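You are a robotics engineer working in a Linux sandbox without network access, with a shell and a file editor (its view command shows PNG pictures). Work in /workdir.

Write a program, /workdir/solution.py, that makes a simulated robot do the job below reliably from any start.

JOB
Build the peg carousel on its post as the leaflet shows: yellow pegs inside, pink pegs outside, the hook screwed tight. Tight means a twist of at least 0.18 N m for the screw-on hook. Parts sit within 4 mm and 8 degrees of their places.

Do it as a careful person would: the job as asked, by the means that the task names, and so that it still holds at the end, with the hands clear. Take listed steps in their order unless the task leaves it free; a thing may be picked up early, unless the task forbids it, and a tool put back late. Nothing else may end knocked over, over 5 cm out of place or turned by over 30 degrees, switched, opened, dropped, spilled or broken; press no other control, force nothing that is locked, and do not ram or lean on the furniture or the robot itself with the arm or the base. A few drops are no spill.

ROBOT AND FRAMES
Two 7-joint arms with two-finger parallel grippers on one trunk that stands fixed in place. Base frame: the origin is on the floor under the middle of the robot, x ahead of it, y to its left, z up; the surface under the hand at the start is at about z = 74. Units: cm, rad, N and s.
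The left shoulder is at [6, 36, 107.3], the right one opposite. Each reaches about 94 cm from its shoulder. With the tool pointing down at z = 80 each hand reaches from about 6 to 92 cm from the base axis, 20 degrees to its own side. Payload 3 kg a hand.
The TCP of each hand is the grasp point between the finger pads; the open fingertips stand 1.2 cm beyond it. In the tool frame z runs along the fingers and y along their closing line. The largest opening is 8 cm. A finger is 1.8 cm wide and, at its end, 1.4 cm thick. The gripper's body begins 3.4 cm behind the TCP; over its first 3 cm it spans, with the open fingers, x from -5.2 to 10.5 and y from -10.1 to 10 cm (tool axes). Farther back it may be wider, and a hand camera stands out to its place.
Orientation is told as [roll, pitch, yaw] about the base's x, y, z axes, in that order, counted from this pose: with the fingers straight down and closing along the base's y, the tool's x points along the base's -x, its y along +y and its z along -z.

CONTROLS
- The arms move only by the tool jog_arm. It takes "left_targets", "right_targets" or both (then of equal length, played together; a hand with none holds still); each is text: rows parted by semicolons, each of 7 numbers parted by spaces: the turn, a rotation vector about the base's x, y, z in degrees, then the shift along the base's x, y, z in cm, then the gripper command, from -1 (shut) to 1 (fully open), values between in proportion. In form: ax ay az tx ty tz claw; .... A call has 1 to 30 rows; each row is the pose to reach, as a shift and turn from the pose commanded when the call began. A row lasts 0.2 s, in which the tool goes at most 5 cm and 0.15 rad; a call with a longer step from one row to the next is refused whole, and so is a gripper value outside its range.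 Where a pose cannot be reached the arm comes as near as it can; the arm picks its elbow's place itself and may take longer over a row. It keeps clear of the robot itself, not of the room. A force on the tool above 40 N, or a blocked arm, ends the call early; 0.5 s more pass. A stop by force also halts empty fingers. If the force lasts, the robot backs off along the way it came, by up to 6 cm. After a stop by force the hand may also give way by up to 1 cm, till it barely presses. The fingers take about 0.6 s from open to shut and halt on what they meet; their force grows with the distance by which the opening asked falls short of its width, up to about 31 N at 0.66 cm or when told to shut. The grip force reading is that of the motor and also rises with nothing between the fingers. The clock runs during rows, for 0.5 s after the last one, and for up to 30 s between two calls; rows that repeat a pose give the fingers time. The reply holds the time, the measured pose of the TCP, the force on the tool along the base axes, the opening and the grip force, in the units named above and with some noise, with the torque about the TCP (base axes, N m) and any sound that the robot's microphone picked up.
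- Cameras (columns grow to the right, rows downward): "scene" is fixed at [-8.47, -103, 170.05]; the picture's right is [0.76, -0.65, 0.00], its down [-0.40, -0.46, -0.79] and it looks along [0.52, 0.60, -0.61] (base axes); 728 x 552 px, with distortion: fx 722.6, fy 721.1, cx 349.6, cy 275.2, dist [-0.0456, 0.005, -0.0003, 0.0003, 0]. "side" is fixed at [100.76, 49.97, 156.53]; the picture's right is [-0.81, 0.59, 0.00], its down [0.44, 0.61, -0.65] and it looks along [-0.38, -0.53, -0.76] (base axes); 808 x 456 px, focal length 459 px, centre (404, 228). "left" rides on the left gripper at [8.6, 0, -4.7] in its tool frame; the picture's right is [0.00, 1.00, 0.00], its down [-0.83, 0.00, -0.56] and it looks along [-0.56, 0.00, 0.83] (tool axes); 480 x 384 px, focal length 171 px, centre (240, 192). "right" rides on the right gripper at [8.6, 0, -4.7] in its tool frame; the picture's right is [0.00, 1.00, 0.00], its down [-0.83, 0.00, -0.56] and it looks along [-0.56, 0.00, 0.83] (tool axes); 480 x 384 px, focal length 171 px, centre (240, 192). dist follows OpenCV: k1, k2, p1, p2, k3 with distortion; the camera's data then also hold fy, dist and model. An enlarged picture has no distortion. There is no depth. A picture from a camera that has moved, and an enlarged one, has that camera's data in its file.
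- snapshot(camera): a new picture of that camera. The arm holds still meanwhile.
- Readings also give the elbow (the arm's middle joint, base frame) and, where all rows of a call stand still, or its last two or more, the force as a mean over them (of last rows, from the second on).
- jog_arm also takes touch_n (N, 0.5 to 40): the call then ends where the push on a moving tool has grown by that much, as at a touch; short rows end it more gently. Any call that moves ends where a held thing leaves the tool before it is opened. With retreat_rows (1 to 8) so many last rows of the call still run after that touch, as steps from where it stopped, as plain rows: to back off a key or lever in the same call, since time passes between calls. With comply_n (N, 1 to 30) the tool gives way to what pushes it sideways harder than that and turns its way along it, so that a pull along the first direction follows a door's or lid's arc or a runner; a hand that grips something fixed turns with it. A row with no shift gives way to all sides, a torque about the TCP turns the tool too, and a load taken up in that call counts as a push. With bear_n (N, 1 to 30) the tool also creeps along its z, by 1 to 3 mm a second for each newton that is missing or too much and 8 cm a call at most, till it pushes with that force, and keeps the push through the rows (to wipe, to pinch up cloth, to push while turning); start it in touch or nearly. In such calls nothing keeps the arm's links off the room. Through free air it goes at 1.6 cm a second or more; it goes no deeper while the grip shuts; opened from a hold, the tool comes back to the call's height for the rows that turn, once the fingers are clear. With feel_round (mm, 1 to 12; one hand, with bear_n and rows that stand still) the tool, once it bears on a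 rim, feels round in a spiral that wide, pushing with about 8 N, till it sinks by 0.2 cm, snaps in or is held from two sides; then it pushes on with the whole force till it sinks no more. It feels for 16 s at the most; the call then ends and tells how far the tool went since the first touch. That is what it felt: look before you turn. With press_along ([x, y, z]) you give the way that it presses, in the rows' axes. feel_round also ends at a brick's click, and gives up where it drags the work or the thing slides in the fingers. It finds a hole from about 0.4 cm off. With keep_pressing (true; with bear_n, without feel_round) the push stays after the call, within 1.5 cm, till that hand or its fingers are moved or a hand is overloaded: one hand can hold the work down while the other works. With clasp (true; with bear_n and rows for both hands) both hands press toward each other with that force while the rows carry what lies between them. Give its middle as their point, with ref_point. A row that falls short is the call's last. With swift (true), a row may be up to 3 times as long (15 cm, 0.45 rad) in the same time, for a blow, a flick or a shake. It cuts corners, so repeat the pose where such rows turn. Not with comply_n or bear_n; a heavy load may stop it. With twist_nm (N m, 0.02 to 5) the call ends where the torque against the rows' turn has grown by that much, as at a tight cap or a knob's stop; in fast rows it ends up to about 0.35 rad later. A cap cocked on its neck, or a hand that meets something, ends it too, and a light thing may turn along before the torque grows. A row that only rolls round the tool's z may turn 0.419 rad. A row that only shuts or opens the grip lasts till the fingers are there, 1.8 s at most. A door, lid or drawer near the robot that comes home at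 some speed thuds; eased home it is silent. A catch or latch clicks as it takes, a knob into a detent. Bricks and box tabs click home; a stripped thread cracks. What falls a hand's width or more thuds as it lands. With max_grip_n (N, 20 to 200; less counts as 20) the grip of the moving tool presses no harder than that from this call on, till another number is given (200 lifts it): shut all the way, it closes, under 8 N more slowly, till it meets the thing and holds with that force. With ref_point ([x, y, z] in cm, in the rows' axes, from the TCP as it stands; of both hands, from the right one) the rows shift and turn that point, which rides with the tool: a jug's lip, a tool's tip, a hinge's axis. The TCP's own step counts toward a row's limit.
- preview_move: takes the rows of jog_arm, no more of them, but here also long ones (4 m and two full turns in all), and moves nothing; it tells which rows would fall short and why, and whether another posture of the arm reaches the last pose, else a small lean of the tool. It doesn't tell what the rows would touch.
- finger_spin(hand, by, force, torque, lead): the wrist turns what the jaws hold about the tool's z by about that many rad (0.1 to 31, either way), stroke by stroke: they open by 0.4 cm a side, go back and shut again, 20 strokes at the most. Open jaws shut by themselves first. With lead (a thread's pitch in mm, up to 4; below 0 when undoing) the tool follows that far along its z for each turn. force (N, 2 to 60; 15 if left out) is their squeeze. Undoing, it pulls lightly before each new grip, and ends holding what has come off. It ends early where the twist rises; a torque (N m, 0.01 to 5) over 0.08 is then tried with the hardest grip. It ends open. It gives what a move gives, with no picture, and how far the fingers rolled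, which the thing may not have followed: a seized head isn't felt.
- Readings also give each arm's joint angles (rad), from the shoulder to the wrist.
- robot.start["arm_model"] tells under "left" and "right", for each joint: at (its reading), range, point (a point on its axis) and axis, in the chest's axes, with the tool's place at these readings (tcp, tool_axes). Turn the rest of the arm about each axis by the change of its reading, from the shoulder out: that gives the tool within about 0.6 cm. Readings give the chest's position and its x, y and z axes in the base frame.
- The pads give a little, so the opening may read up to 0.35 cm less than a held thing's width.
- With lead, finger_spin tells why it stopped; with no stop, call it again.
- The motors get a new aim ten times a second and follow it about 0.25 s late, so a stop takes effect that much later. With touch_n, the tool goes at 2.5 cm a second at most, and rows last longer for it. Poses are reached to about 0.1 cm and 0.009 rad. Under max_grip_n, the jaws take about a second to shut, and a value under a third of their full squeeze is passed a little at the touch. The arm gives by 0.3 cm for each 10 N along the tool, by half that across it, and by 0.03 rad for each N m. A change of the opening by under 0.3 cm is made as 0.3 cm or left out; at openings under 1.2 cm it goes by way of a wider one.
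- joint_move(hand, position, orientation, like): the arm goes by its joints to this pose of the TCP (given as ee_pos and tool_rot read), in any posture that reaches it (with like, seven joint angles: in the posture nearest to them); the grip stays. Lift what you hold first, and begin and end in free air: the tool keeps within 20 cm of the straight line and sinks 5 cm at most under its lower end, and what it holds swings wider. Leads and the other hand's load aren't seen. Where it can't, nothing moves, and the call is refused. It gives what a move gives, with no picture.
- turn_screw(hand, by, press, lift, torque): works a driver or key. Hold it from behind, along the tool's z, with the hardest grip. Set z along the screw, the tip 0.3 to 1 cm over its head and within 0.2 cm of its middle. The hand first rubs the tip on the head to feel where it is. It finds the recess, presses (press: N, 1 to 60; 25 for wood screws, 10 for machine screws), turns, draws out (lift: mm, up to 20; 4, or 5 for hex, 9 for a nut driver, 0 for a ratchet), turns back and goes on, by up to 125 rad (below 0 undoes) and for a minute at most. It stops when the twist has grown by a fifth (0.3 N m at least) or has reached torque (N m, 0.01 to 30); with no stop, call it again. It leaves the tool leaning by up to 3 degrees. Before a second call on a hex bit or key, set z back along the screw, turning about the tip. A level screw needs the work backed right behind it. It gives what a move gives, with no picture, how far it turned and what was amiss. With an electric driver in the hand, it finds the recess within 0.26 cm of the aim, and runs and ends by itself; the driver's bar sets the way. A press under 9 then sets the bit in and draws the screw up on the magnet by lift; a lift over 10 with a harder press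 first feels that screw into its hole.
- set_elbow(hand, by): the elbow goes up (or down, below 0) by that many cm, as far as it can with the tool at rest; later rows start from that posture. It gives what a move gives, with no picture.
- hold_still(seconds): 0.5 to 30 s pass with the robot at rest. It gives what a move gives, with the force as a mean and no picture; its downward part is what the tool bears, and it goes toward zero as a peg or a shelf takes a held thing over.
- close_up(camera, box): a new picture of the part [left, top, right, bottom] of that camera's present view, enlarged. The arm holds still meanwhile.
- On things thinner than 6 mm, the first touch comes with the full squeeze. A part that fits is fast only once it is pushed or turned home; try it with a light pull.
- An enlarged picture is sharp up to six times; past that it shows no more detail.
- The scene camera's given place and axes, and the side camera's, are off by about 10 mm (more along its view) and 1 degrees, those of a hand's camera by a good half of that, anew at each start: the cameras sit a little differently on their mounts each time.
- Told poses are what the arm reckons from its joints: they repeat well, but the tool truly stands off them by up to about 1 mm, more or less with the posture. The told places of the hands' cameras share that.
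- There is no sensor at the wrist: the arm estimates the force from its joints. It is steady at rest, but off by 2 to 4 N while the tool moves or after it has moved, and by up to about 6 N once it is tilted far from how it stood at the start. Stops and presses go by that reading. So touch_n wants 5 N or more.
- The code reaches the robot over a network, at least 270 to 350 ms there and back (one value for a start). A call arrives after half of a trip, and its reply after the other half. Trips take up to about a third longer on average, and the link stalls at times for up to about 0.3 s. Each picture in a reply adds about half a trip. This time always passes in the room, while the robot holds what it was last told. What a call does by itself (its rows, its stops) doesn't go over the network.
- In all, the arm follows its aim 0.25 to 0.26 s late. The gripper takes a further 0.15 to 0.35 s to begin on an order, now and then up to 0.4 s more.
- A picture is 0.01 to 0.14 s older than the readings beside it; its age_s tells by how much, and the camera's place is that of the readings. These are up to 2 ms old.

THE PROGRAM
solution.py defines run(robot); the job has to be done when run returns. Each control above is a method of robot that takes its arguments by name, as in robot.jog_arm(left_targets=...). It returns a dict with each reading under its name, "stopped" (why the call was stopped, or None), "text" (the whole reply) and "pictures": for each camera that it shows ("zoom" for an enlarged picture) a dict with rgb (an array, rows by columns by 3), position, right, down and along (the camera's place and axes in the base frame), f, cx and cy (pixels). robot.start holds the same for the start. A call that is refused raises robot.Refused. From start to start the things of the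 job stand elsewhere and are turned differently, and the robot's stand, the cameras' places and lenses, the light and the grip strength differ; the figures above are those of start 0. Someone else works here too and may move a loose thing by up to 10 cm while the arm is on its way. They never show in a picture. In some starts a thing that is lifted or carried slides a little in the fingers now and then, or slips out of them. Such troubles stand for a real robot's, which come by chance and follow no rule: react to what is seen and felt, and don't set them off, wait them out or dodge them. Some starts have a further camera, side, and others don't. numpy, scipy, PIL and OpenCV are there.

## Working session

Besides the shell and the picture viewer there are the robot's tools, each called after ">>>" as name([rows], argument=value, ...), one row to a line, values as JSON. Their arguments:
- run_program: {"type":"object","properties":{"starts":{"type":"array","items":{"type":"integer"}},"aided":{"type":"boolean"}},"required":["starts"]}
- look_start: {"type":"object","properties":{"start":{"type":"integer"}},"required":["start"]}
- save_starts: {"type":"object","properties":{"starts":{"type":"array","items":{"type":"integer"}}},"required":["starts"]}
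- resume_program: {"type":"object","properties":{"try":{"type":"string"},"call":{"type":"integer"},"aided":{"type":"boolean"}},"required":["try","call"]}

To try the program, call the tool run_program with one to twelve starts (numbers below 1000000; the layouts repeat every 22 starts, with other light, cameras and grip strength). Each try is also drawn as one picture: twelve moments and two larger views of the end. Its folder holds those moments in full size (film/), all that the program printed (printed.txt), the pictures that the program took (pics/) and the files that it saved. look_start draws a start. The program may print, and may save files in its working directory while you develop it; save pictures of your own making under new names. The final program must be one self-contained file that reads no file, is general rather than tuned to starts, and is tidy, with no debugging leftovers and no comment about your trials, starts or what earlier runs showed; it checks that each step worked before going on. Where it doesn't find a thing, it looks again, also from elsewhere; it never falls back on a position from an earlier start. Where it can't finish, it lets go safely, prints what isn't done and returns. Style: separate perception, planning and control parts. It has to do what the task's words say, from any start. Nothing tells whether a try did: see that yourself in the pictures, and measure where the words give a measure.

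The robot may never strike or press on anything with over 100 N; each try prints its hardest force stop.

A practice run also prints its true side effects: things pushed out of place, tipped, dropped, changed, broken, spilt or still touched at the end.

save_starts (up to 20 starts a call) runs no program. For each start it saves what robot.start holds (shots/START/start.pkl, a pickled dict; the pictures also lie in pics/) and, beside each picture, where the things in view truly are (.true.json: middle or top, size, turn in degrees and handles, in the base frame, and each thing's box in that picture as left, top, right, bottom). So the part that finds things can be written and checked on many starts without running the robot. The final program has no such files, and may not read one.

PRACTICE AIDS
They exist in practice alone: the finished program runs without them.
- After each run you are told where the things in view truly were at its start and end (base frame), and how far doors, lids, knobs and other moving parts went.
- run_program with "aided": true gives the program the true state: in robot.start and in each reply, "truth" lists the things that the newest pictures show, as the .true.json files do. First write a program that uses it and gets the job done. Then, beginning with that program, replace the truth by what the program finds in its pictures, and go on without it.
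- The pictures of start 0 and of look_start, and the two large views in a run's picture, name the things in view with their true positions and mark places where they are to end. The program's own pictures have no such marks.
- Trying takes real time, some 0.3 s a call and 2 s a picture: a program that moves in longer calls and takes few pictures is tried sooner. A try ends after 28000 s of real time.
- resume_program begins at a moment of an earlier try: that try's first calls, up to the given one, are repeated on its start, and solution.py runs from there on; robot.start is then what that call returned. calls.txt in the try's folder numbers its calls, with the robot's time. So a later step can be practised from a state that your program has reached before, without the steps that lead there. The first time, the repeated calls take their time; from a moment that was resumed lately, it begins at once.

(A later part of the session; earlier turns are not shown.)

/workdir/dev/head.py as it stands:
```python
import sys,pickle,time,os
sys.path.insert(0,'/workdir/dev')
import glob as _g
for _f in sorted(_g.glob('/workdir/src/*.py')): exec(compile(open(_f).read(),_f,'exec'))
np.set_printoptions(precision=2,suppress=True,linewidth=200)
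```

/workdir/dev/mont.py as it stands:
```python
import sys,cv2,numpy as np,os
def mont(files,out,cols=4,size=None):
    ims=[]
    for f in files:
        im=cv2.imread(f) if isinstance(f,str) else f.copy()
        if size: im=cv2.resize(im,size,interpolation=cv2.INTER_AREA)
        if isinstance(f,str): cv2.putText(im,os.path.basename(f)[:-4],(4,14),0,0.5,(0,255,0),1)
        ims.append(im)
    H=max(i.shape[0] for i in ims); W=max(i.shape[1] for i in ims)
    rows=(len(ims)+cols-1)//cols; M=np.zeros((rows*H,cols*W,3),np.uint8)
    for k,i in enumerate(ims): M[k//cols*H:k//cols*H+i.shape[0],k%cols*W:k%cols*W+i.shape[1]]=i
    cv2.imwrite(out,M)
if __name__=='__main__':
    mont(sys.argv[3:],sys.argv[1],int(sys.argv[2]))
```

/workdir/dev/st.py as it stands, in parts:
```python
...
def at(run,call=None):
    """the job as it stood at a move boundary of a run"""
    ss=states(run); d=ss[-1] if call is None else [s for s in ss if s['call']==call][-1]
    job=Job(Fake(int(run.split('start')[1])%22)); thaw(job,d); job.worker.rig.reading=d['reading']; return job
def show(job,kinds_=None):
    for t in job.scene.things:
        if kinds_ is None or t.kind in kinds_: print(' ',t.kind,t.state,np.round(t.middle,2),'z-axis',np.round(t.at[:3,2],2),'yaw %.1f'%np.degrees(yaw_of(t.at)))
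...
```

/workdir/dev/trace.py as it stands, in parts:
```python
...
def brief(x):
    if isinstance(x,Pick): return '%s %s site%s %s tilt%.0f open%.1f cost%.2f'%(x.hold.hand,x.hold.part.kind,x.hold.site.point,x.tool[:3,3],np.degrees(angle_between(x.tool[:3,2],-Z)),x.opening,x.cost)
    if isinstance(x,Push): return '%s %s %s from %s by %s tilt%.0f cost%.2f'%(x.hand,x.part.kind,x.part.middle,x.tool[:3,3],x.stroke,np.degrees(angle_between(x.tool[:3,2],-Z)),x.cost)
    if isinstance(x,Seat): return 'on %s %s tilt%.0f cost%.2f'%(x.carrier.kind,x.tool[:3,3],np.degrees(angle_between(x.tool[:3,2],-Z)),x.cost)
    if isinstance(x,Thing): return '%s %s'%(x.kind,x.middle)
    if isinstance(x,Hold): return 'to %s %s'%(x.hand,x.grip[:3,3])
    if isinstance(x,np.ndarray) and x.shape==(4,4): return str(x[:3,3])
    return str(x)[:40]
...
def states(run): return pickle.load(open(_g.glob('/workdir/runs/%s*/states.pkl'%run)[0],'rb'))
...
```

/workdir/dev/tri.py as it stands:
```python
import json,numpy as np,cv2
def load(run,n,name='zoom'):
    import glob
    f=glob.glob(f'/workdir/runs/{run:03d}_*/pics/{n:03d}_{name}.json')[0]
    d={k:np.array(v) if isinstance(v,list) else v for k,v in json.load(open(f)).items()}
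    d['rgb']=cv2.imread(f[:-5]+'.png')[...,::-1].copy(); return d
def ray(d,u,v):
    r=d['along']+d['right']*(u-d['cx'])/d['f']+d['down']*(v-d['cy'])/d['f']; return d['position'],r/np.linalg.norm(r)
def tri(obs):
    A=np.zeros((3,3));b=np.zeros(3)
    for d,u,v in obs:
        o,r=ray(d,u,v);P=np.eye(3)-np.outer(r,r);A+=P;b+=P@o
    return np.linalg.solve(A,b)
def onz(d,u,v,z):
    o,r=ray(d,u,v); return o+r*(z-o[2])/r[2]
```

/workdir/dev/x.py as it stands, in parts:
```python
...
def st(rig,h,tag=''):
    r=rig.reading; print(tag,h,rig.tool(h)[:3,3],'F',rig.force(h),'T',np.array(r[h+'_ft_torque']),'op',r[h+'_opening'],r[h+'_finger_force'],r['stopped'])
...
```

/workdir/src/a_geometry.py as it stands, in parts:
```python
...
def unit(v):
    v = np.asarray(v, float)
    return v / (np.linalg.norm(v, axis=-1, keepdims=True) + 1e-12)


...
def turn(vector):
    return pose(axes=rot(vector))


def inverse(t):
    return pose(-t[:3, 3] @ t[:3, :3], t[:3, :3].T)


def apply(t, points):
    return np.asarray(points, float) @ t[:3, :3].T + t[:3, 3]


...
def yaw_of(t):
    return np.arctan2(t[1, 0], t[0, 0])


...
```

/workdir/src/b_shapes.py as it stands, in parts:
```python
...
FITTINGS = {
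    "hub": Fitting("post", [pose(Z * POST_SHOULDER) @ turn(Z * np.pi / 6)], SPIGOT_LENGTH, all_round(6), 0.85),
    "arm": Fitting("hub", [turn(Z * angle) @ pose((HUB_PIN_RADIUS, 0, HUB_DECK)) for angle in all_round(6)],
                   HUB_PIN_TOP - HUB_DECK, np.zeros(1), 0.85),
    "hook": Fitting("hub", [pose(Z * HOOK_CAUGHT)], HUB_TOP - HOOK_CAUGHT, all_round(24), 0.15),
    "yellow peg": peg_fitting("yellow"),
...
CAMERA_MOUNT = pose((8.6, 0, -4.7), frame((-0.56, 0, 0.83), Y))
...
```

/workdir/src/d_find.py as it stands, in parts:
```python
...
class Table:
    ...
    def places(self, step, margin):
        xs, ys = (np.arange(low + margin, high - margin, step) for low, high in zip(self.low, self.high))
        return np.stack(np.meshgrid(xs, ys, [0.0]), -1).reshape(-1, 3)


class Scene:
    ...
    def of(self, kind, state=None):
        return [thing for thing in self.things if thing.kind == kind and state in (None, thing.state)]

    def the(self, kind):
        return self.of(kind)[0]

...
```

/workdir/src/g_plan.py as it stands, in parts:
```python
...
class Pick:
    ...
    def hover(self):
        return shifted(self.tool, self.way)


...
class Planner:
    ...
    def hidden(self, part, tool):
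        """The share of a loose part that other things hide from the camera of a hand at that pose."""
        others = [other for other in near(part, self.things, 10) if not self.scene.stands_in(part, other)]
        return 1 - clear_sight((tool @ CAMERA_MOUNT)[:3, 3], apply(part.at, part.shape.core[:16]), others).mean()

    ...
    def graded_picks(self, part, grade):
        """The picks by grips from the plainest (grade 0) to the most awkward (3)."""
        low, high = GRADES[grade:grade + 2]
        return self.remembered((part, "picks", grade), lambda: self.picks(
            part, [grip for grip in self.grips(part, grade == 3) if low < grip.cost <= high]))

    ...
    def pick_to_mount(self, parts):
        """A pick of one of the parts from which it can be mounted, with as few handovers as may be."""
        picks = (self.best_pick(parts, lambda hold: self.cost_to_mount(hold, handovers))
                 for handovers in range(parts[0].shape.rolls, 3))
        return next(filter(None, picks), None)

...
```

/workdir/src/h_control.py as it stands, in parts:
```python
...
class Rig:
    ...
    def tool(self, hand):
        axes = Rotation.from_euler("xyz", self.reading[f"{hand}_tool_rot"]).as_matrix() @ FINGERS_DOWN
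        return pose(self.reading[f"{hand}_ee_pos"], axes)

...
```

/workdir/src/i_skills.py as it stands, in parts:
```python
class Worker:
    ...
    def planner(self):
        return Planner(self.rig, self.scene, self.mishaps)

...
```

```bash
cd /workdir; ls runs/035_start38/ runs/035_start38/film | head -50; cat runs/035_start38/printed.txt | tail -20; tail -32 runs/035_start38/log.txt; cat src/b_shapes.py
```

```text
runs/035_start38/:
calls.txt
film
film.png
log.txt
pics
printed.txt
solution.py
states.pkl

runs/035_start38/film:
00_0s.png
01_55s.png
02_142s.png
03_227s.png
04_358s.png
05_551s.png
06_767s.png
07_999s.png
08_1232s.png
09_1517s.png
10_1878s.png
11_2215s.png
Trying again: the fingers missed the hub.
Trying again: the arm isn't in the right hand.
undone [] real 2090 s
      #1088 refit arm agree 0.90 moved [-0.06 -0.04 -0.01] tilt 0.1 turn 1.3
      #1088 refit yellow peg agree 0.81 moved [0.12 0.07 0.07] tilt 0.9 turn 7.7
      #1088 refit pink peg agree 0.97 moved [0.23 0.24 0.01] tilt 1.1 turn 1.2
      #1092 refit arm agree 0.91 moved [-0.18 -0.08 -0.01] tilt 0.1 turn 2.0
      #1092 refit yellow peg agree 0.68 moved [-0.33 -0.04  0.13] tilt 0.4 turn 5.0
      #1092 refit pink peg agree 0.88 moved [-0.6 -0.   0.1] tilt 0.9 turn 76.4
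      twist_on_post 1.7 [2.1, 2.7, 2.0, -0.2, 2.1, 1.3]
#1092 t2148 r2050 turn_carousel 0.028893937806620237
      elbow right 1.7 [-6.0, -26.0, 136.0] [-0.8, -0.8, -0.3, 2.6, -0.2, 1.3, -0.4]
      #1102 refit hook agree 0.95 moved [-0.02 -0.03  0.01] tilt 0.3 turn 1.3
      #1109 refit hook agree 0.91 moved [ 0.01  0.   -0.02] tilt 0.1 turn 0.1
#1109 t2179 r2070 inspect
      elbow left 5.4 [-8.0, 27.0, 135.0] [-0.7, -0.8, -0.3, 2.6, -0.2, 1.3, -0.3]
      #1116 refit arm agree 0.99 moved [ 0.01 -0.02 -0.  ] tilt 0.0 turn 0.1
      #1116 refit yellow peg agree 0.90 moved [ 0.01 -0.01  0.02] tilt 0.0 turn 137.1
      #1116 refit pink peg agree 0.92 moved [0.03 0.01 0.04] tilt 0.2 turn 1.2
      #1117 refit arm agree 0.98 moved [ 0.02 -0.03  0.01] tilt 0.1 turn 0.2
      #1117 refit yellow peg agree 0.93 moved [-0.   -0.05  0.04] tilt 1.1 turn 2.0
      #1117 refit pink peg agree 0.81 moved [ 0.01 -0.08  0.05] tilt 0.2 turn 1.4
      #1118 refit arm agree 0.92 moved [ 0.01 -0.03  0.  ] tilt 0.1 turn 0.2
      #1118 refit yellow peg agree 0.64 moved [-0.03 -0.    0.11] tilt 0.4 turn 13.8
      #1118 refit pink peg agree 0.80 moved [-0.03 -0.04  0.05] tilt 0.2 turn 1.2
      #1119 refit arm agree 0.89 moved [ 0.02 -0.03 -0.01] tilt 0.0 turn 0.1
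      #1119 refit yellow peg agree 0.82 moved [ 0.02 -0.04  0.05] tilt 0.1 turn 0.4
      #1119 refit pink peg agree 0.91 moved [ 0.01 -0.05  0.03] tilt 0.1 turn 43.8
      #1120 refit arm agree 0.90 moved [ 0.02 -0.02 -0.01] tilt 0.1 turn 0.1
      #1120 refit yellow peg agree 0.80 moved [ 0.04 -0.02  0.03] tilt 0.1 turn 133.9
      #1120 refit pink peg agree 0.97 moved [ 0.07 -0.02  0.06] tilt 0.4 turn 136.9
      #1124 refit arm agree 0.94 moved [ 0.01 -0.01 -0.01] tilt 0.1 turn 0.1
      #1124 refit yellow peg agree 0.73 moved [ 0.01 -0.01  0.02] tilt 0.5 turn 45.8
      #1124 refit pink peg agree 0.86 moved [-0.01 -0.01  0.12] tilt 0.5 turn 1.8
      twist_on_post -0.1 [0.5, 0.8, 0.1, -1.9, 0.4, -0.4]


# ======================================================================================================================
# The things of the job, as measured. Each frame has its z up where the thing sits in the finished carousel.
# ======================================================================================================================

ARM_THICKNESS, ARM_WIDTH, ARM_END, ARM_SOCKET_TOP = 1.2, 2.7, 12.5, 2.8
ARM_HOLES = {"yellow": 5.3, "pink": 10.8}
HUB_DECK, HUB_PIN_RADIUS, HUB_PIN_TOP, HUB_SHOULDER, HUB_TOP = 2.9, 3.5, 5.6, 5.7, 7.4
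PEG_LENGTH, PEG_HEAD, PEG_HEAD_RADIUS, PEG_SHANK_END = 6.9, 1.3, 1.1, 2.9
HOOK_RING_MIDDLE, HOOK_RING_RADIUS, HOOK_WIRE, HOOK_CAUGHT, HOOK_PITCH = 5.4, 1.7, 0.42, 6.5, 0.25
POST_PLATE, POST_SHOULDER, SPIGOT_LENGTH = 1.0, 8.6, 2.15
RACK_HALF, RACK_TOP, RACK_PITCH, PEG_IN_RACK = (9.5, 7.0), 6.45, 5.0, 1.4
RACK_HOLES = [(i * RACK_PITCH, j * RACK_PITCH, RACK_TOP) for i in (-1.5, -0.5, 0.5, 1.5) for j in (-1, 0, 1)]
LEAFLET_WIDTH, LEAFLET_HEIGHT, LEAFLET_LEAN = 42.0, 29.7, 0.47

ARM = Shape([box((1.025, ARM_END), (-ARM_WIDTH / 2, ARM_WIDTH / 2), (0, ARM_THICKNESS)),
             box((-1.025, 1.025), (-0.93, 0.93), (0, ARM_SOCKET_TOP))],
            [rim(SQUARE * (0.625, 0.525), 0, 0, ARM_SOCKET_TOP),
             *(rim(polygon(20) * 0.88, x, 0, ARM_THICKNESS) for x in ARM_HOLES.values())])

HUB = Shape([lathe([(0, 1.85), (2.4, 1.85)]), lathe([(2.4, 5.1), (HUB_DECK, 5.1)], 48),
             lathe([(HUB_DECK, 1.2), (HUB_SHOULDER, 1.2)]), lathe([(HUB_SHOULDER, 0.8), (7.1, 0.8), (HUB_TOP, 0.6)]),
             *(Solid(SQUARE, [(HUB_DECK, 0.6, 0.5), (5.33, 0.6, 0.5), (HUB_PIN_TOP, 0.45, 0.35)],
                     turn(Z * k * np.pi / 3) @ pose((HUB_PIN_RADIUS, 0, 0))) for k in range(6))])

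PEG = Shape([lathe([(-PEG_HEAD, PEG_HEAD_RADIUS), (-0.2, PEG_HEAD_RADIUS), (0, 0.88)]),
             lathe([(-PEG_SHANK_END, 0.78), (-PEG_HEAD, 0.78)]),
             Solid(SQUARE, [(-PEG_LENGTH, 0.3, 0.42), (-6.1, 0.59, 0.42), (-PEG_SHANK_END, 0.59, 0.42)])], rolls=True)


def hook_shape():
    bend = np.linspace(-1.39, 3.25, 11)
    path = [(0, 0, 2.4), (0, 0, 3.5),
            *((HOOK_RING_RADIUS * np.cos(a), 0, HOOK_RING_MIDDLE + HOOK_RING_RADIUS * np.sin(a)) for a in bend)]
    return Shape([lathe([(0, 2.9), (0.5, 2.9)], 40), lathe([(0.5, 1.5), (2.2, 1.5), (2.4, 1.3)])],
                 soft=[rod(a, b, HOOK_WIRE) for a, b in zip(path, path[1:])], rolls=True)


HOOK = hook_shape()
PLATE = box((-4, 4), (-4, 4), (0, POST_PLATE))
COLUMN = [lathe([(POST_PLATE, 1.6), (POST_SHOULDER, 1.6)]),
          lathe([(POST_SHOULDER, 0.92), (POST_SHOULDER + SPIGOT_LENGTH - 0.28, 0.92), (POST_SHOULDER + SPIGOT_LENGTH, 0.7)], 6)]
TABS = [box((-1.2, 1.2), ys, (0, 0.22)) for ys in ((-6.2, -3.9), (3.9, 6.2))]
POST, POST_BUT_PLATE = Shape([PLATE, *TABS, *COLUMN]), Shape([*TABS, *COLUMN])


def rack_shape():
    (a, b), board, floor, wall = RACK_HALF, 0.7, 0.55, 0.8
    return Shape([box((-a, a), (-b, b), (RACK_TOP - board, RACK_TOP)), box((-a, a), (-b, b), (0, floor)),
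                  box((-a, wall - a), (-b, b), (floor, RACK_TOP - board)),
                  box((a - wall, a), (-b, b), (floor, RACK_TOP - board))],
                 [rim(polygon(16) * 0.86, *hole) for hole in RACK_HOLES], 0.4)


RACK = rack_shape()
LEAFLET = Shape([box((0, 0.2), (-LEAFLET_WIDTH / 2, LEAFLET_WIDTH / 2), (0, LEAFLET_HEIGHT), turn(Y * LEAFLET_LEAN))],
                spacing=0.8)


@dataclass
class Fitting:
    """How parts of one kind go on their carrier: the places there, how far they slide on, and the most lean of the hand."""
    carrier: str
    places: list
    entry: float
    spins: np.ndarray
    lean: float
    push: float = 12.0


def peg_fitting(colour):
    return Fitting("arm", [pose((ARM_HOLES[colour], 0, ARM_THICKNESS + PEG_HEAD))], PEG_LENGTH - PEG_HEAD, all_round(24), 0.55)


FITTINGS = {
    "hub": Fitting("post", [pose(Z * POST_SHOULDER) @ turn(Z * np.pi / 6)], SPIGOT_LENGTH, all_round(6), 0.85),
    "arm": Fitting("hub", [turn(Z * angle) @ pose((HUB_PIN_RADIUS, 0, HUB_DECK)) for angle in all_round(6)],
                   HUB_PIN_TOP - HUB_DECK, np.zeros(1), 0.85),
    "hook": Fitting("hub", [pose(Z * HOOK_CAUGHT)], HUB_TOP - HOOK_CAUGHT, all_round(24), 0.15),
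    "yellow peg": peg_fitting("yellow"),
    "pink peg": peg_fitting("pink"),
}

# The gripper, in its tool frame.
FINGER_REACH, FINGER_HALF_WIDTH, MAX_OPENING = 1.2, 0.9, 8.0
CAMERA_MOUNT = pose((8.6, 0, -4.7), frame((-0.56, 0, 0.83), Y))
PALM_SOLIDS = [Solid(SQUARE, [(-12.4, 3.2, 10.3), (-9.0, 3.2, 10.3), (-3.4, 1.9, 10.2)]),
               box((-5.25, -2.0), (-1.6, 1.6), (-8.1, -4.45)),
               lathe([(-25.0, 4.7), (-10.6, 4.7)], 10),
               box((-3.8, 3.8), (-9.7, 9.7), (-15.6, -11.0))]
CAMERA_SOLIDS = [box((-1.45, 1.45), (-1.45, 1.45), (-3.0, -0.3), CAMERA_MOUNT), rod((3, 0, -9.3), (8.5, 0, -7.2), 0.7, 6)]


def finger_solid(opening, side):
    outline = np.array([(1, 0), (1, 1), (-1, 1), (-1, 0)])
    levels = [(-3.4, 1.08, 2.56), (-2.15, 1.05, 2.56), (FINGER_REACH, FINGER_HALF_WIDTH, 1.42)]
    return Solid(outline, levels, turn(Z * np.pi * (side < 0)) @ pose((0, opening / 2, 0)))


FINGER = Shape([finger_solid(0, 1)])
GRIPPER_BODY = Shape(PALM_SOLIDS + CAMERA_SOLIDS, spacing=0.7)


@lru_cache(None)
def _gripper_shape(opening, with_camera):
    return Shape([finger_solid(opening, 1), finger_solid(opening, -1), *PALM_SOLIDS, *CAMERA_SOLIDS * with_camera], spacing=0.6)


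def gripper_shape(opening, with_camera=True):
    return _gripper_shape(round(float(opening), 1), with_camera)
```

```bash
cd /workdir; cat dev/x.py; cat > /tmp/t1.py <<'EOF'
exec(open('/workdir/dev/st.py').read())
job=at('035_start49',873); show(job,['yellow peg','rack'])
p=job.worker.planner(); parts=job.scene.of('yellow peg','loose')
t=time.time()
for part in parts:
    for g in range(4):
        for k in p.graded_picks(part,g)[:3]: print(g,brief(k),'hid %.2f'%p.hidden(part,k.hover))
print(time.time()-t)
k=p.pick_to_mount(parts); print(brief(k),p.hidden(k.hold.part,k.hover))
EOF
python3 /tmp/t1.py 2>&1 | tail -40
```

```text
exec(open('/workdir/dev/head.py').read())
def start0(robot):
    if not robot.start.get('pictures') or 'left' not in robot.start['pictures']: robot.start['pictures']=pickle.load(open('/workdir/shots/0/start.pkl','rb'))['pictures']
    rig=Rig(robot)
    for h in HANDS:
        if rig.reading[h+'_finger_force']>10: rig.claws[h]=-1
    rig.cameras['left']=Camera(pose((-0.466,0.091,-0.272),rot(np.radians([0.081,-0.16,0.334]))),np.array([56.,56,53]))
    rig.cameras['right']=Camera(pose((0.43,-0.48,-0.87),rot(np.radians([0.28,0.53,0.29]))),np.array([58.,56,52]))
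    return rig
def down(p,yaw=0,pitch=0): return pose(p,rot(Z*yaw)@rot(Y*pitch)@FINGERS_DOWN)
def go(rig,h,T):
    q,c=rig.chains[h].best_postures(T,rig.joints(h)); ok=False
    try: ok=rig.swing(h,T,q[0])
    except Trouble:
        q0=rig.joints(h); print('refused dq',q[0]-q0); m=(q0+q[0])/2; rig.swing(h,rig.chains[h].forward(m)[2][0],m); ok=rig.swing(h,T,q[0])
    if not ok: print('swing failed',h,c,rig.reading['text'][:300])
def st(rig,h,tag=''):
    r=rig.reading; print(tag,h,rig.tool(h)[:3,3],'F',rig.force(h),'T',np.array(r[h+'_ft_torque']),'op',r[h+'_opening'],r[h+'_finger_force'],r['stopped'])
from tri import load
from mont import mont
def draw(view,things,others=(),reach=0.15):
    im=view.rgb[...,::-1].copy()
    for t in things:
        e=measure_edges(t,view,reach,[o for o in (*things,*others) if o is not t])
        if e is None: continue
        for p,w,o in zip(view.project(e.points)[0],e.weight,e.offset):
            cv2.circle(im,(int((p[0]-.5)*16),int((p[1]-.5)*16)),16,(0,255,0) if w>.2 and abs(o)<.05 else (0,0,255),-1,cv2.LINE_AA,4)
    return im
CL=lambda:Camera(pose((-0.466,0.091,-0.272),rot(np.radians([0.081,-0.16,0.334]))),np.array([56.,56,53]))
CR=lambda:Camera(pose((0.43,-0.48,-0.87),rot(np.radians([0.28,0.53,0.29]))),np.array([58.,56,52]))
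def inhand(rig,h,K,g,tag=''):
    t=rig.tool(h); v=rig.view(h,apply(t@g,K.shape.middle),6.5); res=[]
    for a in np.arange(-.3,.31,.06):
      for dz in(-.4,0,.4):
        k=Thing(K.kind,K.shape,t@pose((0,0,dz))@turn(Y*a)@g,None); fit([k],[v],looseness(.5,.5,.1,.1),reaches=(.25,.15,.1)); res.append((edge_agreement(k,[v]),k))
    e,k=max(res,key=lambda r:r[0]); d=inverse(t)@k.at; print(tag,'%.2f'%e,d[:3,3],d[:3,2],apply(d,(0,0,7.1)),rig.opening(h)); return d
def outline(view,things,scale=1.5,others=(),label=False):
    im=cv2.resize(view.rgb[...,::-1].copy(),None,fx=scale,fy=scale,interpolation=cv2.INTER_CUBIC)
    for t in things:
        i,p,_,_=edges_in_view(t,view,[o for o in (*things,*others) if o is not t])
        for u in view.project(p)[0]*scale: im[int(u[1]),int(u[0])]=(0,255,0)
    return im
class Fake:
    def __init__(s,n): s.start=pickle.load(open(f'/workdir/shots/{n}/start.pkl','rb'))
def survey_views(n):
    rig=Rig(Fake(n)); out=[]
    for a,h,p,b in pickle.load(open('/workdir/data/survey_%d.pkl'%n,'rb')):
        v=View(p,rig.cameras[h],[Thing('gripper',gripper_shape(8,False),b[0]),Thing('gripper',gripper_shape(8),b[1])]); v.tag=a; v.hand=h; out.append(v)
        if a=='station': rig.cameras[h].grey=table_grey(v)
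    return rig,out
def truth(n):
    import json,glob
    th={}
    for f in glob.glob(f'/workdir/shots/{n}/pics/*.true.json'):
        for t in json.load(open(f))['things']: th[(t['name'],*t['centre'])]=t
    return list(th.values())
def perceive(n,verbose=True):
    rig,vs=survey_views(n); wide=vs[:4]; t0=time.time()
    S=Scene(); S.table=Table(wide); S.discover(wide,S.FIXTURES,1)
    S.calibrate(vs,list(rig.cameras.values())); S.discover(vs)
    if verbose: report(n,rig,S,time.time()-t0)
    return rig,vs,S
def report(n,rig,S,dt=0):
    errs=[]
    for t in truth(n):
        c=[x for x in S.things if x.kind.split()[-1]==t['name'].split()[-1]]
        errs.append(min([np.linalg.norm(x.middle-t['centre']) for x in c],default=99))
    ag=[(edge_agreement(t,t.views,near(t,S.things,12)),t.kind) for t in S.things if t.kind!='leaflet']
    print(n,'miss',[(k.name,k.count-len(S.of(k.name))) for k in S.missing()],'err med %.2f max %.2f'%(np.median(errs),max(errs)),'worst agree %.2f %s'%min(ag),'post',*[(t.at[:2,3].round(1).tolist(),round(float(np.degrees(yaw_of(t.at))),1)) for t in S.of('post')],'%.0fs'%dt)
def cached(n):
    rig,vs=survey_views(n); cams,ths=pickle.load(open('/tmp/p%d.pkl'%n,'rb'))
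    for h in HANDS: rig.cameras[h].correction=cams[h].correction
    S=Scene(); S.table=Table(vs[:4]); S.things=[Thing(k,kinds()[k].shape,at,kinds()[k].colour) for k,at in ths]
    return rig,vs,S
def refresh(n):
    rig,vs,S=perceive(n); f='/workdir/data/state_%d.pkl'%n; d=pickle.load(open(f,'rb'))
    d['things']=[(t.kind,t.at,t.state) for t in S.things]; d['cams']={h:(c.correction,c.grey) for h,c in rig.cameras.items()}; d['table']=(S.table.low,S.table.high)
    pickle.dump(d,open(f,'wb')); return rig,vs,S
def cached(n):
    rig,vs=survey_views(n); d=pickle.load(open('/workdir/data/state_%d.pkl'%n,'rb'))
    for h in HANDS: rig.cameras[h].correction=d['cams'][h][0]
    S=Scene(); S.table=Table(vs[:4]); S.things=[Thing(k,kinds()[k].shape,at,kinds()[k].colour) for k,at,_ in d['things']]
    return rig,vs,S
def run_views(run,count=None,cams=None):
    import json
    cams=cams or {h:Camera() for h in HANDS}; out=[]; tools=dict(PARKED)
    for f in sorted(_g.glob('/workdir/runs/%s/pics/*.png'%run)):
        h=f[:-4].split('_')[-1]
        if h not in HANDS: continue
        j=json.load(open(f[:-4]+'.json')); p=dict(j,rgb=cv2.imread(f)[...,::-1].copy())
        v=View(p,cams[h]); v.hand=h; v.name=os.path.basename(f); tools[h]=v.told@inverse(CAMERA_MOUNT); v.tools=dict(tools); out.append(v)
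        if len(out)==count: break
    for k,v in enumerate(out):
        t=out[min(k|1,len(out)-1)].tools
        v.blockers=[Thing('gripper',gripper_shape(8,False),v.tools[v.hand]),Thing('gripper',gripper_shape(8),t[OTHER[v.hand]])]
    for v in out[2:4]: v.camera.grey=table_grey(v)
    return out
def crop(v,c,rad,things=(),size=240):
    p,d=v.project(np.array(c,float)); r=rad*v.f/d; k=size/2/r; h=size/2
    im=cv2.warpAffine(v.rgb[...,::-1].copy(),np.array([[k,0,h-(p[0]-.5)*k],[0,k,h-(p[1]-.5)*k]]),(size,size),flags=cv2.INTER_CUBIC)
    for t in things:
        if np.linalg.norm(t.middle-c)<rad*2+t.shape.radius:
            for u in (v.project(edges_in_view(t,v,near(t,things,12))[1])[0]-p)*k+h:
                if 0<=u[0]<size and 0<=u[1]<size: im[int(u[1]),int(u[0])]=(0,255,0)
    return im
def crops(vs,c,rad,things=(),count=3):
    c=np.array(c,float); ok=[v for v in vs if v.frames(c[None],10)[0] and not v.blocked(c[None])[0]]
    ims=[crop(v,c,rad,things) for v in sorted(ok,key=lambda v:np.linalg.norm(v.eye-c)/v.f**.5)[:count]]
    return ims+[np.zeros((240,240,3),np.uint8)]*(count-len(ims))
def planview(S,title='',k=4.0,marks=()):
    im=np.full((int(95*k),int(170*k),3),60,np.uint8); P=lambda p:np.stack([(80-np.asarray(p)[...,1])*k,(112-np.asarray(p)[...,0])*k],-1)
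    cv2.rectangle(im,tuple(P(S.table.low).astype(int)),tuple(P(S.table.high).astype(int)),(110,110,110),1)
    col=dict(blue=(230,140,60),pink=(170,90,255),yellow=(0,220,240),white=(235,235,235),wood=(70,130,180))
    for t in sorted(S.things,key=lambda t:t.middle[2]):
        for s in t.shape.solids: cv2.fillConvexPoly(im,(cv2.convexHull(P(apply(t.at,s.rings.reshape(-1,3))).astype(np.float32))*4).astype(np.int32),col[t.colour],cv2.LINE_AA,2)
    for m in marks: cv2.circle(im,tuple(P(m).astype(int)),int(6*k),(0,0,255),1)
    for x in range(20,111,20): cv2.putText(im,str(x),(0,int((112-x)*k)+4),0,.35,(255,255,255))
    for y in range(-80,81,20): cv2.putText(im,str(y),(int((80-y)*k)-8,im.shape[0]-3),0,.35,(255,255,255))
    cv2.putText(im,str(title),(30,14),0,.5,(0,255,0)); return im
  rack loose [58.52 30.05 77.26] z-axis [-0. -0.  1.] yaw 0.1
  yellow peg mounted [60.57 -4.67 84.52] z-axis [ 0. -0.  1.] yaw 34.8
  yellow peg mounted [52.91 -8.85 84.51] z-axis [-0.   -0.02  1.  ] yaw 108.6
  yellow peg mounted [45.47  4.43 84.43] z-axis [-0.01 -0.    1.  ] yaw -148.8
  yellow peg mounted [45.39 -4.56 84.57] z-axis [-0. -0.  1.] yaw -17.2
  yellow peg mounted [60.57  4.21 84.53] z-axis [ 0. -0.  1.] yaw -35.7
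  yellow peg loose [70.35 26.45 74.84] z-axis [0.06 0.99 0.13] yaw -4.7
2 left yellow peg site(0, 0, -3.45) [70.35 26.45 75.68] tilt30 open8.0 cost1.28 hid 0.12
2 left yellow peg site(0, 0, -3.45) [70.35 26.45 75.61] tilt15 open8.0 cost1.52 hid 0.94
1.2809979915618896
Traceback (most recent call last):
  File "/tmp/t1.py", line 9, in <module>
    k=p.pick_to_mount(parts); print(brief(k),p.hidden(k.hold.part,k.hover))
                                                      ^^^^^^
AttributeError: 'NoneType' object has no attribute 'hold'
```

```bash
cd /workdir; grep -n "^#8[5-9]\|^#9[0-2]" runs/035_start49/log.txt | head -20; cat > /tmp/t1.py <<'EOF'
exec(open('/workdir/dev/st.py').read())
job=at('035_start49',873)
p=job.worker.planner(); parts=job.scene.of('yellow peg','loose')
for k in p.graded_picks(parts[0],2)[:3]: print(brief(k),'hid %.2f'%p.hidden(parts[0],k.hover),k.way,(k.hover@CAMERA_MOUNT)[:3,3],k.tool[:3,2])
for r in '035_start38 035_start39 035_start40 035_start41 035_start43 035_start45'.split():
    job=at(r); S=job.scene; hub=S.the('post').at@FITTINGS['hub'].places[0]
    out=[]
    for peg in S.of('pink peg'):
        q=apply(inverse(hub),peg.middle); noms=[apply(pl,X*10.8) for pl in FITTINGS['arm'].places]
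        n=min(noms,key=lambda n:np.linalg.norm((n-q)[:2])); d=(q-n)[:2]; u=unit(n[:2]); out.append('%+.2f/%+.2f'%(d@u,d@[-u[1],u[0]]))
    print(r,'post',S.the('post').at[:2,3],'%.1f'%np.degrees(yaw_of(S.the('post').at)),'hub off',(S.the('hub').at[:3,3]-hub[:3,3]),*out)
EOF
python3 /tmp/t1.py 2>&1 | tail -40; python3 - <<'EOF'
import json,glob
print(open(glob.glob('/workdir/shots/0/pics/*scene*.true.json')[0]).read()[:1500])
EOF
```

```text
26:#86 t190 r280 put_down right arm site(4, 0, 0.6) [ 45.42 -39.51  75.44] tilt0 open4.1 cost0.43
346:#856 t1708 r1634 pick left yellow peg site(0, 0, -3.45) [70.35 26.47 75.6 ] tilt15 open8.0 cost1.10
350:#863 t1726 r1645 search
351:#866 t1732 r1651 pick left yellow peg site(0, 0, -3.45) [70.37 26.52 75.61] tilt15 open8.0 cost1.15
354:#870 t1738 r1656 search
355:#873 t1744 r1664 pick left yellow peg site(0, 0, -3.45) [70.35 26.45 75.61] tilt15 open8.0 cost1.15
358:#877 t1750 r1669 search
359:#880 t1756 r1676 pick left yellow peg site(0, 0, -3.45) [70.33 26.48 75.6 ] tilt15 open8.0 cost1.15
362:#884 t1763 r1681 search
363:#887 t1769 r1687 pick left yellow peg site(0, 0, -3.45) [70.35 26.45 75.61] tilt15 open8.0 cost1.15
366:#891 t1776 r1694 search
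367:#894 t1783 r1701 pick left yellow peg site(0, 0, -3.45) [70.35 26.45 75.6 ] tilt15 open8.0 cost1.15
370:#898 t1790 r1706 search
371:#901 t1796 r1713 pick left yellow peg site(0, 0, -3.45) [70.34 26.46 75.61] tilt15 open8.0 cost1.15
374:#905 t1802 r1718 search
375:#908 t1808 r1726 pick left yellow peg site(0, 0, -3.45) [70.34 26.43 75.6 ] tilt15 open8.0 cost1.15
378:#912 t1814 r1731 search
379:#915 t1820 r1739 pick left yellow peg site(0, 0, -3.45) [70.34 26.45 75.6 ] tilt15 open8.0 cost1.15
382:#919 t1826 r1744 search
383:#922 t1833 r1752 pick left yellow peg site(0, 0, -3.45) [70.35 26.43 75.6 ] tilt15 open8.0 cost1.15
left yellow peg site(0, 0, -3.45) [70.35 26.45 75.68] tilt30 open8.0 cost1.28 hid 0.12 [0. 0. 7.] [65.26 26.77 91.05] [-0.5   0.03 -0.87]
left yellow peg site(0, 0, -3.45) [70.35 26.45 75.61] tilt15 open8.0 cost1.52 hid 0.94 [0. 0. 7.] [63.27 26.89 89.37] [-0.26  0.02 -0.97]
035_start38 post [58.03 -4.94] 0.0 hub off [ 0.01 -0.17 -0.08] -0.21/-0.17 -0.21/+0.11 -0.21/+0.16 -0.20/+0.05 -0.09/-0.61 -0.10/+0.02
035_start39 post [57.97 -4.84] -179.9 hub off [-0.22 -0.2  -0.09] -0.19/+0.54 -0.20/-0.20 -0.22/-0.15 -0.27/+0.66 -0.26/-0.13 -0.03/+0.22
035_start40 post [62.97 -9.87] -179.8 hub off [ 0.02 -0.06 -0.03] -0.07/-0.00 -0.05/-0.33 -0.27/-0.18 -0.15/+0.27 -0.09/-0.01 -0.28/+0.18
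035_start41 post [53.01 -9.99] 0.3 hub off [ 0.04 -0.2  -0.04] -0.17/-0.05 +0.01/+0.35 -0.15/+0.04 -0.07/+0.22 -0.18/+0.08 -0.15/+0.16
035_start43 post [58.03 -5.01] -179.9 hub off [ 0.    0.06 -0.1 ] -0.09/-0.05 -0.18/+0.30 -0.30/-0.59 -0.08/-0.53 -0.23/+0.13 -0.10/+0.48
035_start45 post [ 68.02 -10.01] 0.0 hub off [ 0.05 -0.16 -0.04] -0.13/+0.20 -0.15/-0.07 -0.10/+0.06 -0.20/+0.25 +0.01/-0.09 -0.13/-0.05
{"time_s": 0.0, "things": [{"name": "carousel hub", "centre": [46.0, 14.9, 77.7], "size": [10.2, 10.2, 7.4], "yaw": -71.0, "tilt": 0, "foot_top_z": [74.0, 81.4], "box": [166, 239, 214, 275]}, {"name": "carousel arm", "centre": [58.8, -22.2, 75.4], "size": [13.5, 2.7, 2.8], "yaw": 120.0, "tilt": 0, "foot_top_z": [74.0, 76.8], "box": [312, 315, 381, 341]}, {"name": "carousel arm", "centre": [50.6, -37.9, 75.4], "size": [13.5, 2.7, 2.8], "yaw": -92.0, "tilt": 0, "foot_top_z": [74.0, 76.8], "box": [341, 361, 400, 422]}, {"name": "carousel arm", "centre": [75.6, -19.2, 75.4], "size": [13.5, 2.7, 2.8], "yaw": -79.0, "tilt": 0, "foot_top_z": [74.0, 76.8], "box": [370, 264, 428, 304]}, {"name": "carousel arm", "centre": [85.7, -52.7, 75.4], "size": [13.5, 2.7, 2.8], "yaw": -55.0, "tilt": 0, "foot_top_z": [74.0, 76.8], "box": [521, 330, 595, 360]}, {"name": "carousel arm", "centre": [71.7, -38.9, 75.4], "size": [13.5, 2.7, 2.8], "yaw": 104.0, "tilt": 0, "foot_top_z": [74.0, 76.8], "box": [421, 323, 490, 362]}, {"name": "carousel arm", "centre": [46.5, -11.7, 75.4], "size": [13.5, 2.7, 2.8], "yaw": -175.0, "tilt": 0, "foot_top_z": [74.0, 76.8], "box": [233, 302, 294, 351]}, {"name": "swivel peg", "centre": [50.8, 3.7, 74.8], "size": [2.2, 2.2, 6.9], "yaw": -8.0, "tilt": 83, "foot_top_z": [73.4, 76.3], "box": [230, 273, 250, 293]}, {"name": "swivel peg", "centre": [56.1, 5.1, 74.8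], "size": [2.2, 2.2, 6.9], "yaw": -170.0, "tilt": 83, "foot_top_z": [73.4, 76.3], "box": [241, 257, 268, 27
```

```bash
cd /workdir; cat > /tmp/t1.py <<'EOF'
exec(open('/workdir/dev/st.py').read())
def rep(job,tag):
    S=job.scene; hub=S.the('post').at@FITTINGS['hub'].places[0]; h=S.the('hub').at[:3,3]
    rows=[]
    for arm in S.of('arm'):
        q=inverse(hub)@arm.at; k=np.round(np.arctan2(q[1,3],q[0,3])/(np.pi/3))*np.pi/3
        q=turn(-Z*k)@q; rows.append((np.degrees(k)%360,q[0,3]-3.5,q[1,3],np.degrees(yaw_of(q))))
    rows=np.array(sorted(rows)); print(tag,'rad',rows[:,1],'tan',rows[:,2],'hub %.1f'%np.degrees(rows[:,2].mean()/3.5),'yaw',rows[:,3].round(1))
for r in '035_start38 035_start39 035_start40 035_start41 035_start43 035_start45'.split():
    ss=states(r); first=[s for s in ss if s['flags']['trued']][0]
    rep(at(r,first['call']),r[4:]+' hook'); rep(at(r),r[4:]+' end ')
EOF
python3 /tmp/t1.py 2>&1 | tail -40; grep -h "twist_on_post" runs/035_start{38,39,40,41,43,45}/log.txt; grep -n "CARRYING\b\|SETTLING\b" src/c_fit.py
```

```text
start38 hook rad [-0.03 -0.05 -0.01  0.05  0.13  0.03] tan [-0.2  -0.14 -0.08 -0.1  -0.14 -0.21] hub -2.4 yaw [-0.2 -0.7 -0.7 -0.6 -0.6 -0.4]
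start38 end  rad [-0.05 -0.09 -0.05  0.06  0.1   0.03] tan [-0.12 -0.02  0.01  0.01 -0.04 -0.14] hub -0.8 yaw [ 1.7  0.6 -0.6  0.6 -2.3  0.9]
start39 hook rad [-0.01  0.01 -0.02 -0.   -0.18  0.03] tan [-0.08 -0.11 -0.13 -0.11 -0.12 -0.08] hub -1.7 yaw [ 0.1 -0.8 -0.5  1.2 -0.3  0.7]
start39 end  rad [ 0.01  0.03  0.01 -0.02 -0.2   0.  ] tan [ 0.01 -0.01 -0.    0.    0.03  0.02] hub 0.1 yaw [ 2.6 -0.7 -1.7  2.9 -1.2  1.2]
start40 hook rad [-0.07  0.19  0.04  0.   -0.04 -0.06] tan [ 0.07  0.06 -0.09 -0.12 -0.05  0.03] hub -0.3 yaw [ 0.2 -0.2  0.1  0.3  1.1 -0.6]
start40 end  rad [ 0.07  0.2   0.09 -0.05 -0.15 -0.11] tan [ 0.13  0.1  -0.09 -0.1   0.03  0.14] hub 0.6 yaw [ 0.6 -2.3  0.2  0.3  2.3 -0.9]
start41 hook rad [-0.04 -0.01  0.04  0.02  0.05 -0.01] tan [-0.11 -0.02  0.   -0.06 -0.11 -0.18] hub -1.3 yaw [-0.5 -0.1 -0.4  0.3  0.2 -0.7]
start41 end  rad [-0.06 -0.06 -0.02  0.04  0.09  0.03] tan [-0.07  0.    0.02  0.06 -0.01 -0.04] hub -0.1 yaw [0.8 1.  0.6 2.4 0.6 0.4]
start43 hook rad [ 0.05 -0.08 -0.06 -0.01  0.06  0.09] tan [-0.22 -0.16 -0.13 -0.07 -0.08 -0.14] hub -2.2 yaw [-0.9 -0.8 -0.3 -0.3 -0.7 -0.1]
start43 end  rad [-0.03 -0.09 -0.03  0.04  0.18  0.08] tan [-0.11 -0.04  0.04  0.06  0.   -0.09] hub -0.4 yaw [-2.   0.6  1.4  2.3 -2.6  0.8]
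start45 hook rad [ 0.    0.06  0.05 -0.   -0.02 -0.08] tan [0.06 0.09 0.09 0.02 0.06 0.05] hub 1.1 yaw [-0.6 -1.   1.6  0.6 -0.2 -0.8]
start45 end  rad [-0.05  0.04  0.01  0.04  0.04 -0.05] tan [0.05 0.09 0.07 0.04 0.05 0.03] hub 0.9 yaw [-1.1 -0.5 -0.6  0.4 -0.1  1.1]
      twist_on_post -1.0 [-0.8, -1.0, -1.1, -1.0, -1.1, -0.8]
      twist_on_post 1.7 [2.1, 2.7, 2.0, -0.2, 2.1, 1.3]
      twist_on_post -0.1 [0.5, 0.8, 0.1, -1.9, 0.4, -0.4]
      twist_on_post -0.4 [-1.1, -0.3, 0.2, -0.7, -0.9, 0.5]
      twist_on_post -1.2 [-2.1, 0.6, -0.5, -2.9, -2.8, 0.4]
      twist_on_post 0.4 [-0.6, 2.0, 1.0, -0.8, -1.3, 2.2]
      twist_on_post -2.8 [-3.2, -2.9, -2.2, -3.1, -2.4, -3.2]
      twist_on_post 0.0 [-0.3, 0.1, 0.6, -0.3, 0.5, -0.3]
      twist_on_post 1.2 [0.8, -0.4, 3.0, 1.1, 2.0, 0.9]
      twist_on_post 0.1 [-0.2, -1.3, 1.9, -0.1, 0.9, -0.2]
      twist_on_post -2.6 [-2.6, -2.0, -2.5, -3.2, -3.1, -2.3]
      twist_on_post -0.5 [-0.2, -0.0, -0.3, -1.2, -0.8, -0.3]
      twist_on_post 0.7 [0.8, 2.0, 0.6, 0.1, 0.3, 0.4]
      twist_on_post -0.9 [-0.5, -0.8, -0.7, -1.3, -0.7, -1.5]
      twist_on_post 1.0 [3.0, -0.8, 2.2, 1.4, 1.3, -0.9]
      twist_on_post -0.0 [2.0, -1.9, 1.2, 0.3, 0.2, -1.9]
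      twist_on_post -3.4 [-3.7, -3.1, -3.4, -4.0, -2.1, -4.0]
      twist_on_post 0.2 [-0.2, 0.5, 0.1, -0.4, 1.6, -0.4]
      twist_on_post 0.1 [-0.7, 0.4, 0.1, -0.0, -0.2, 1.0]
248:CARRYING = leeway((0.3, 0.3, 0.03), (0.004, 0.004, 0.06))
249:SETTLING = leeway((0.3, 0.3, 0.3), (0.05, 0.05, 0.1))
```

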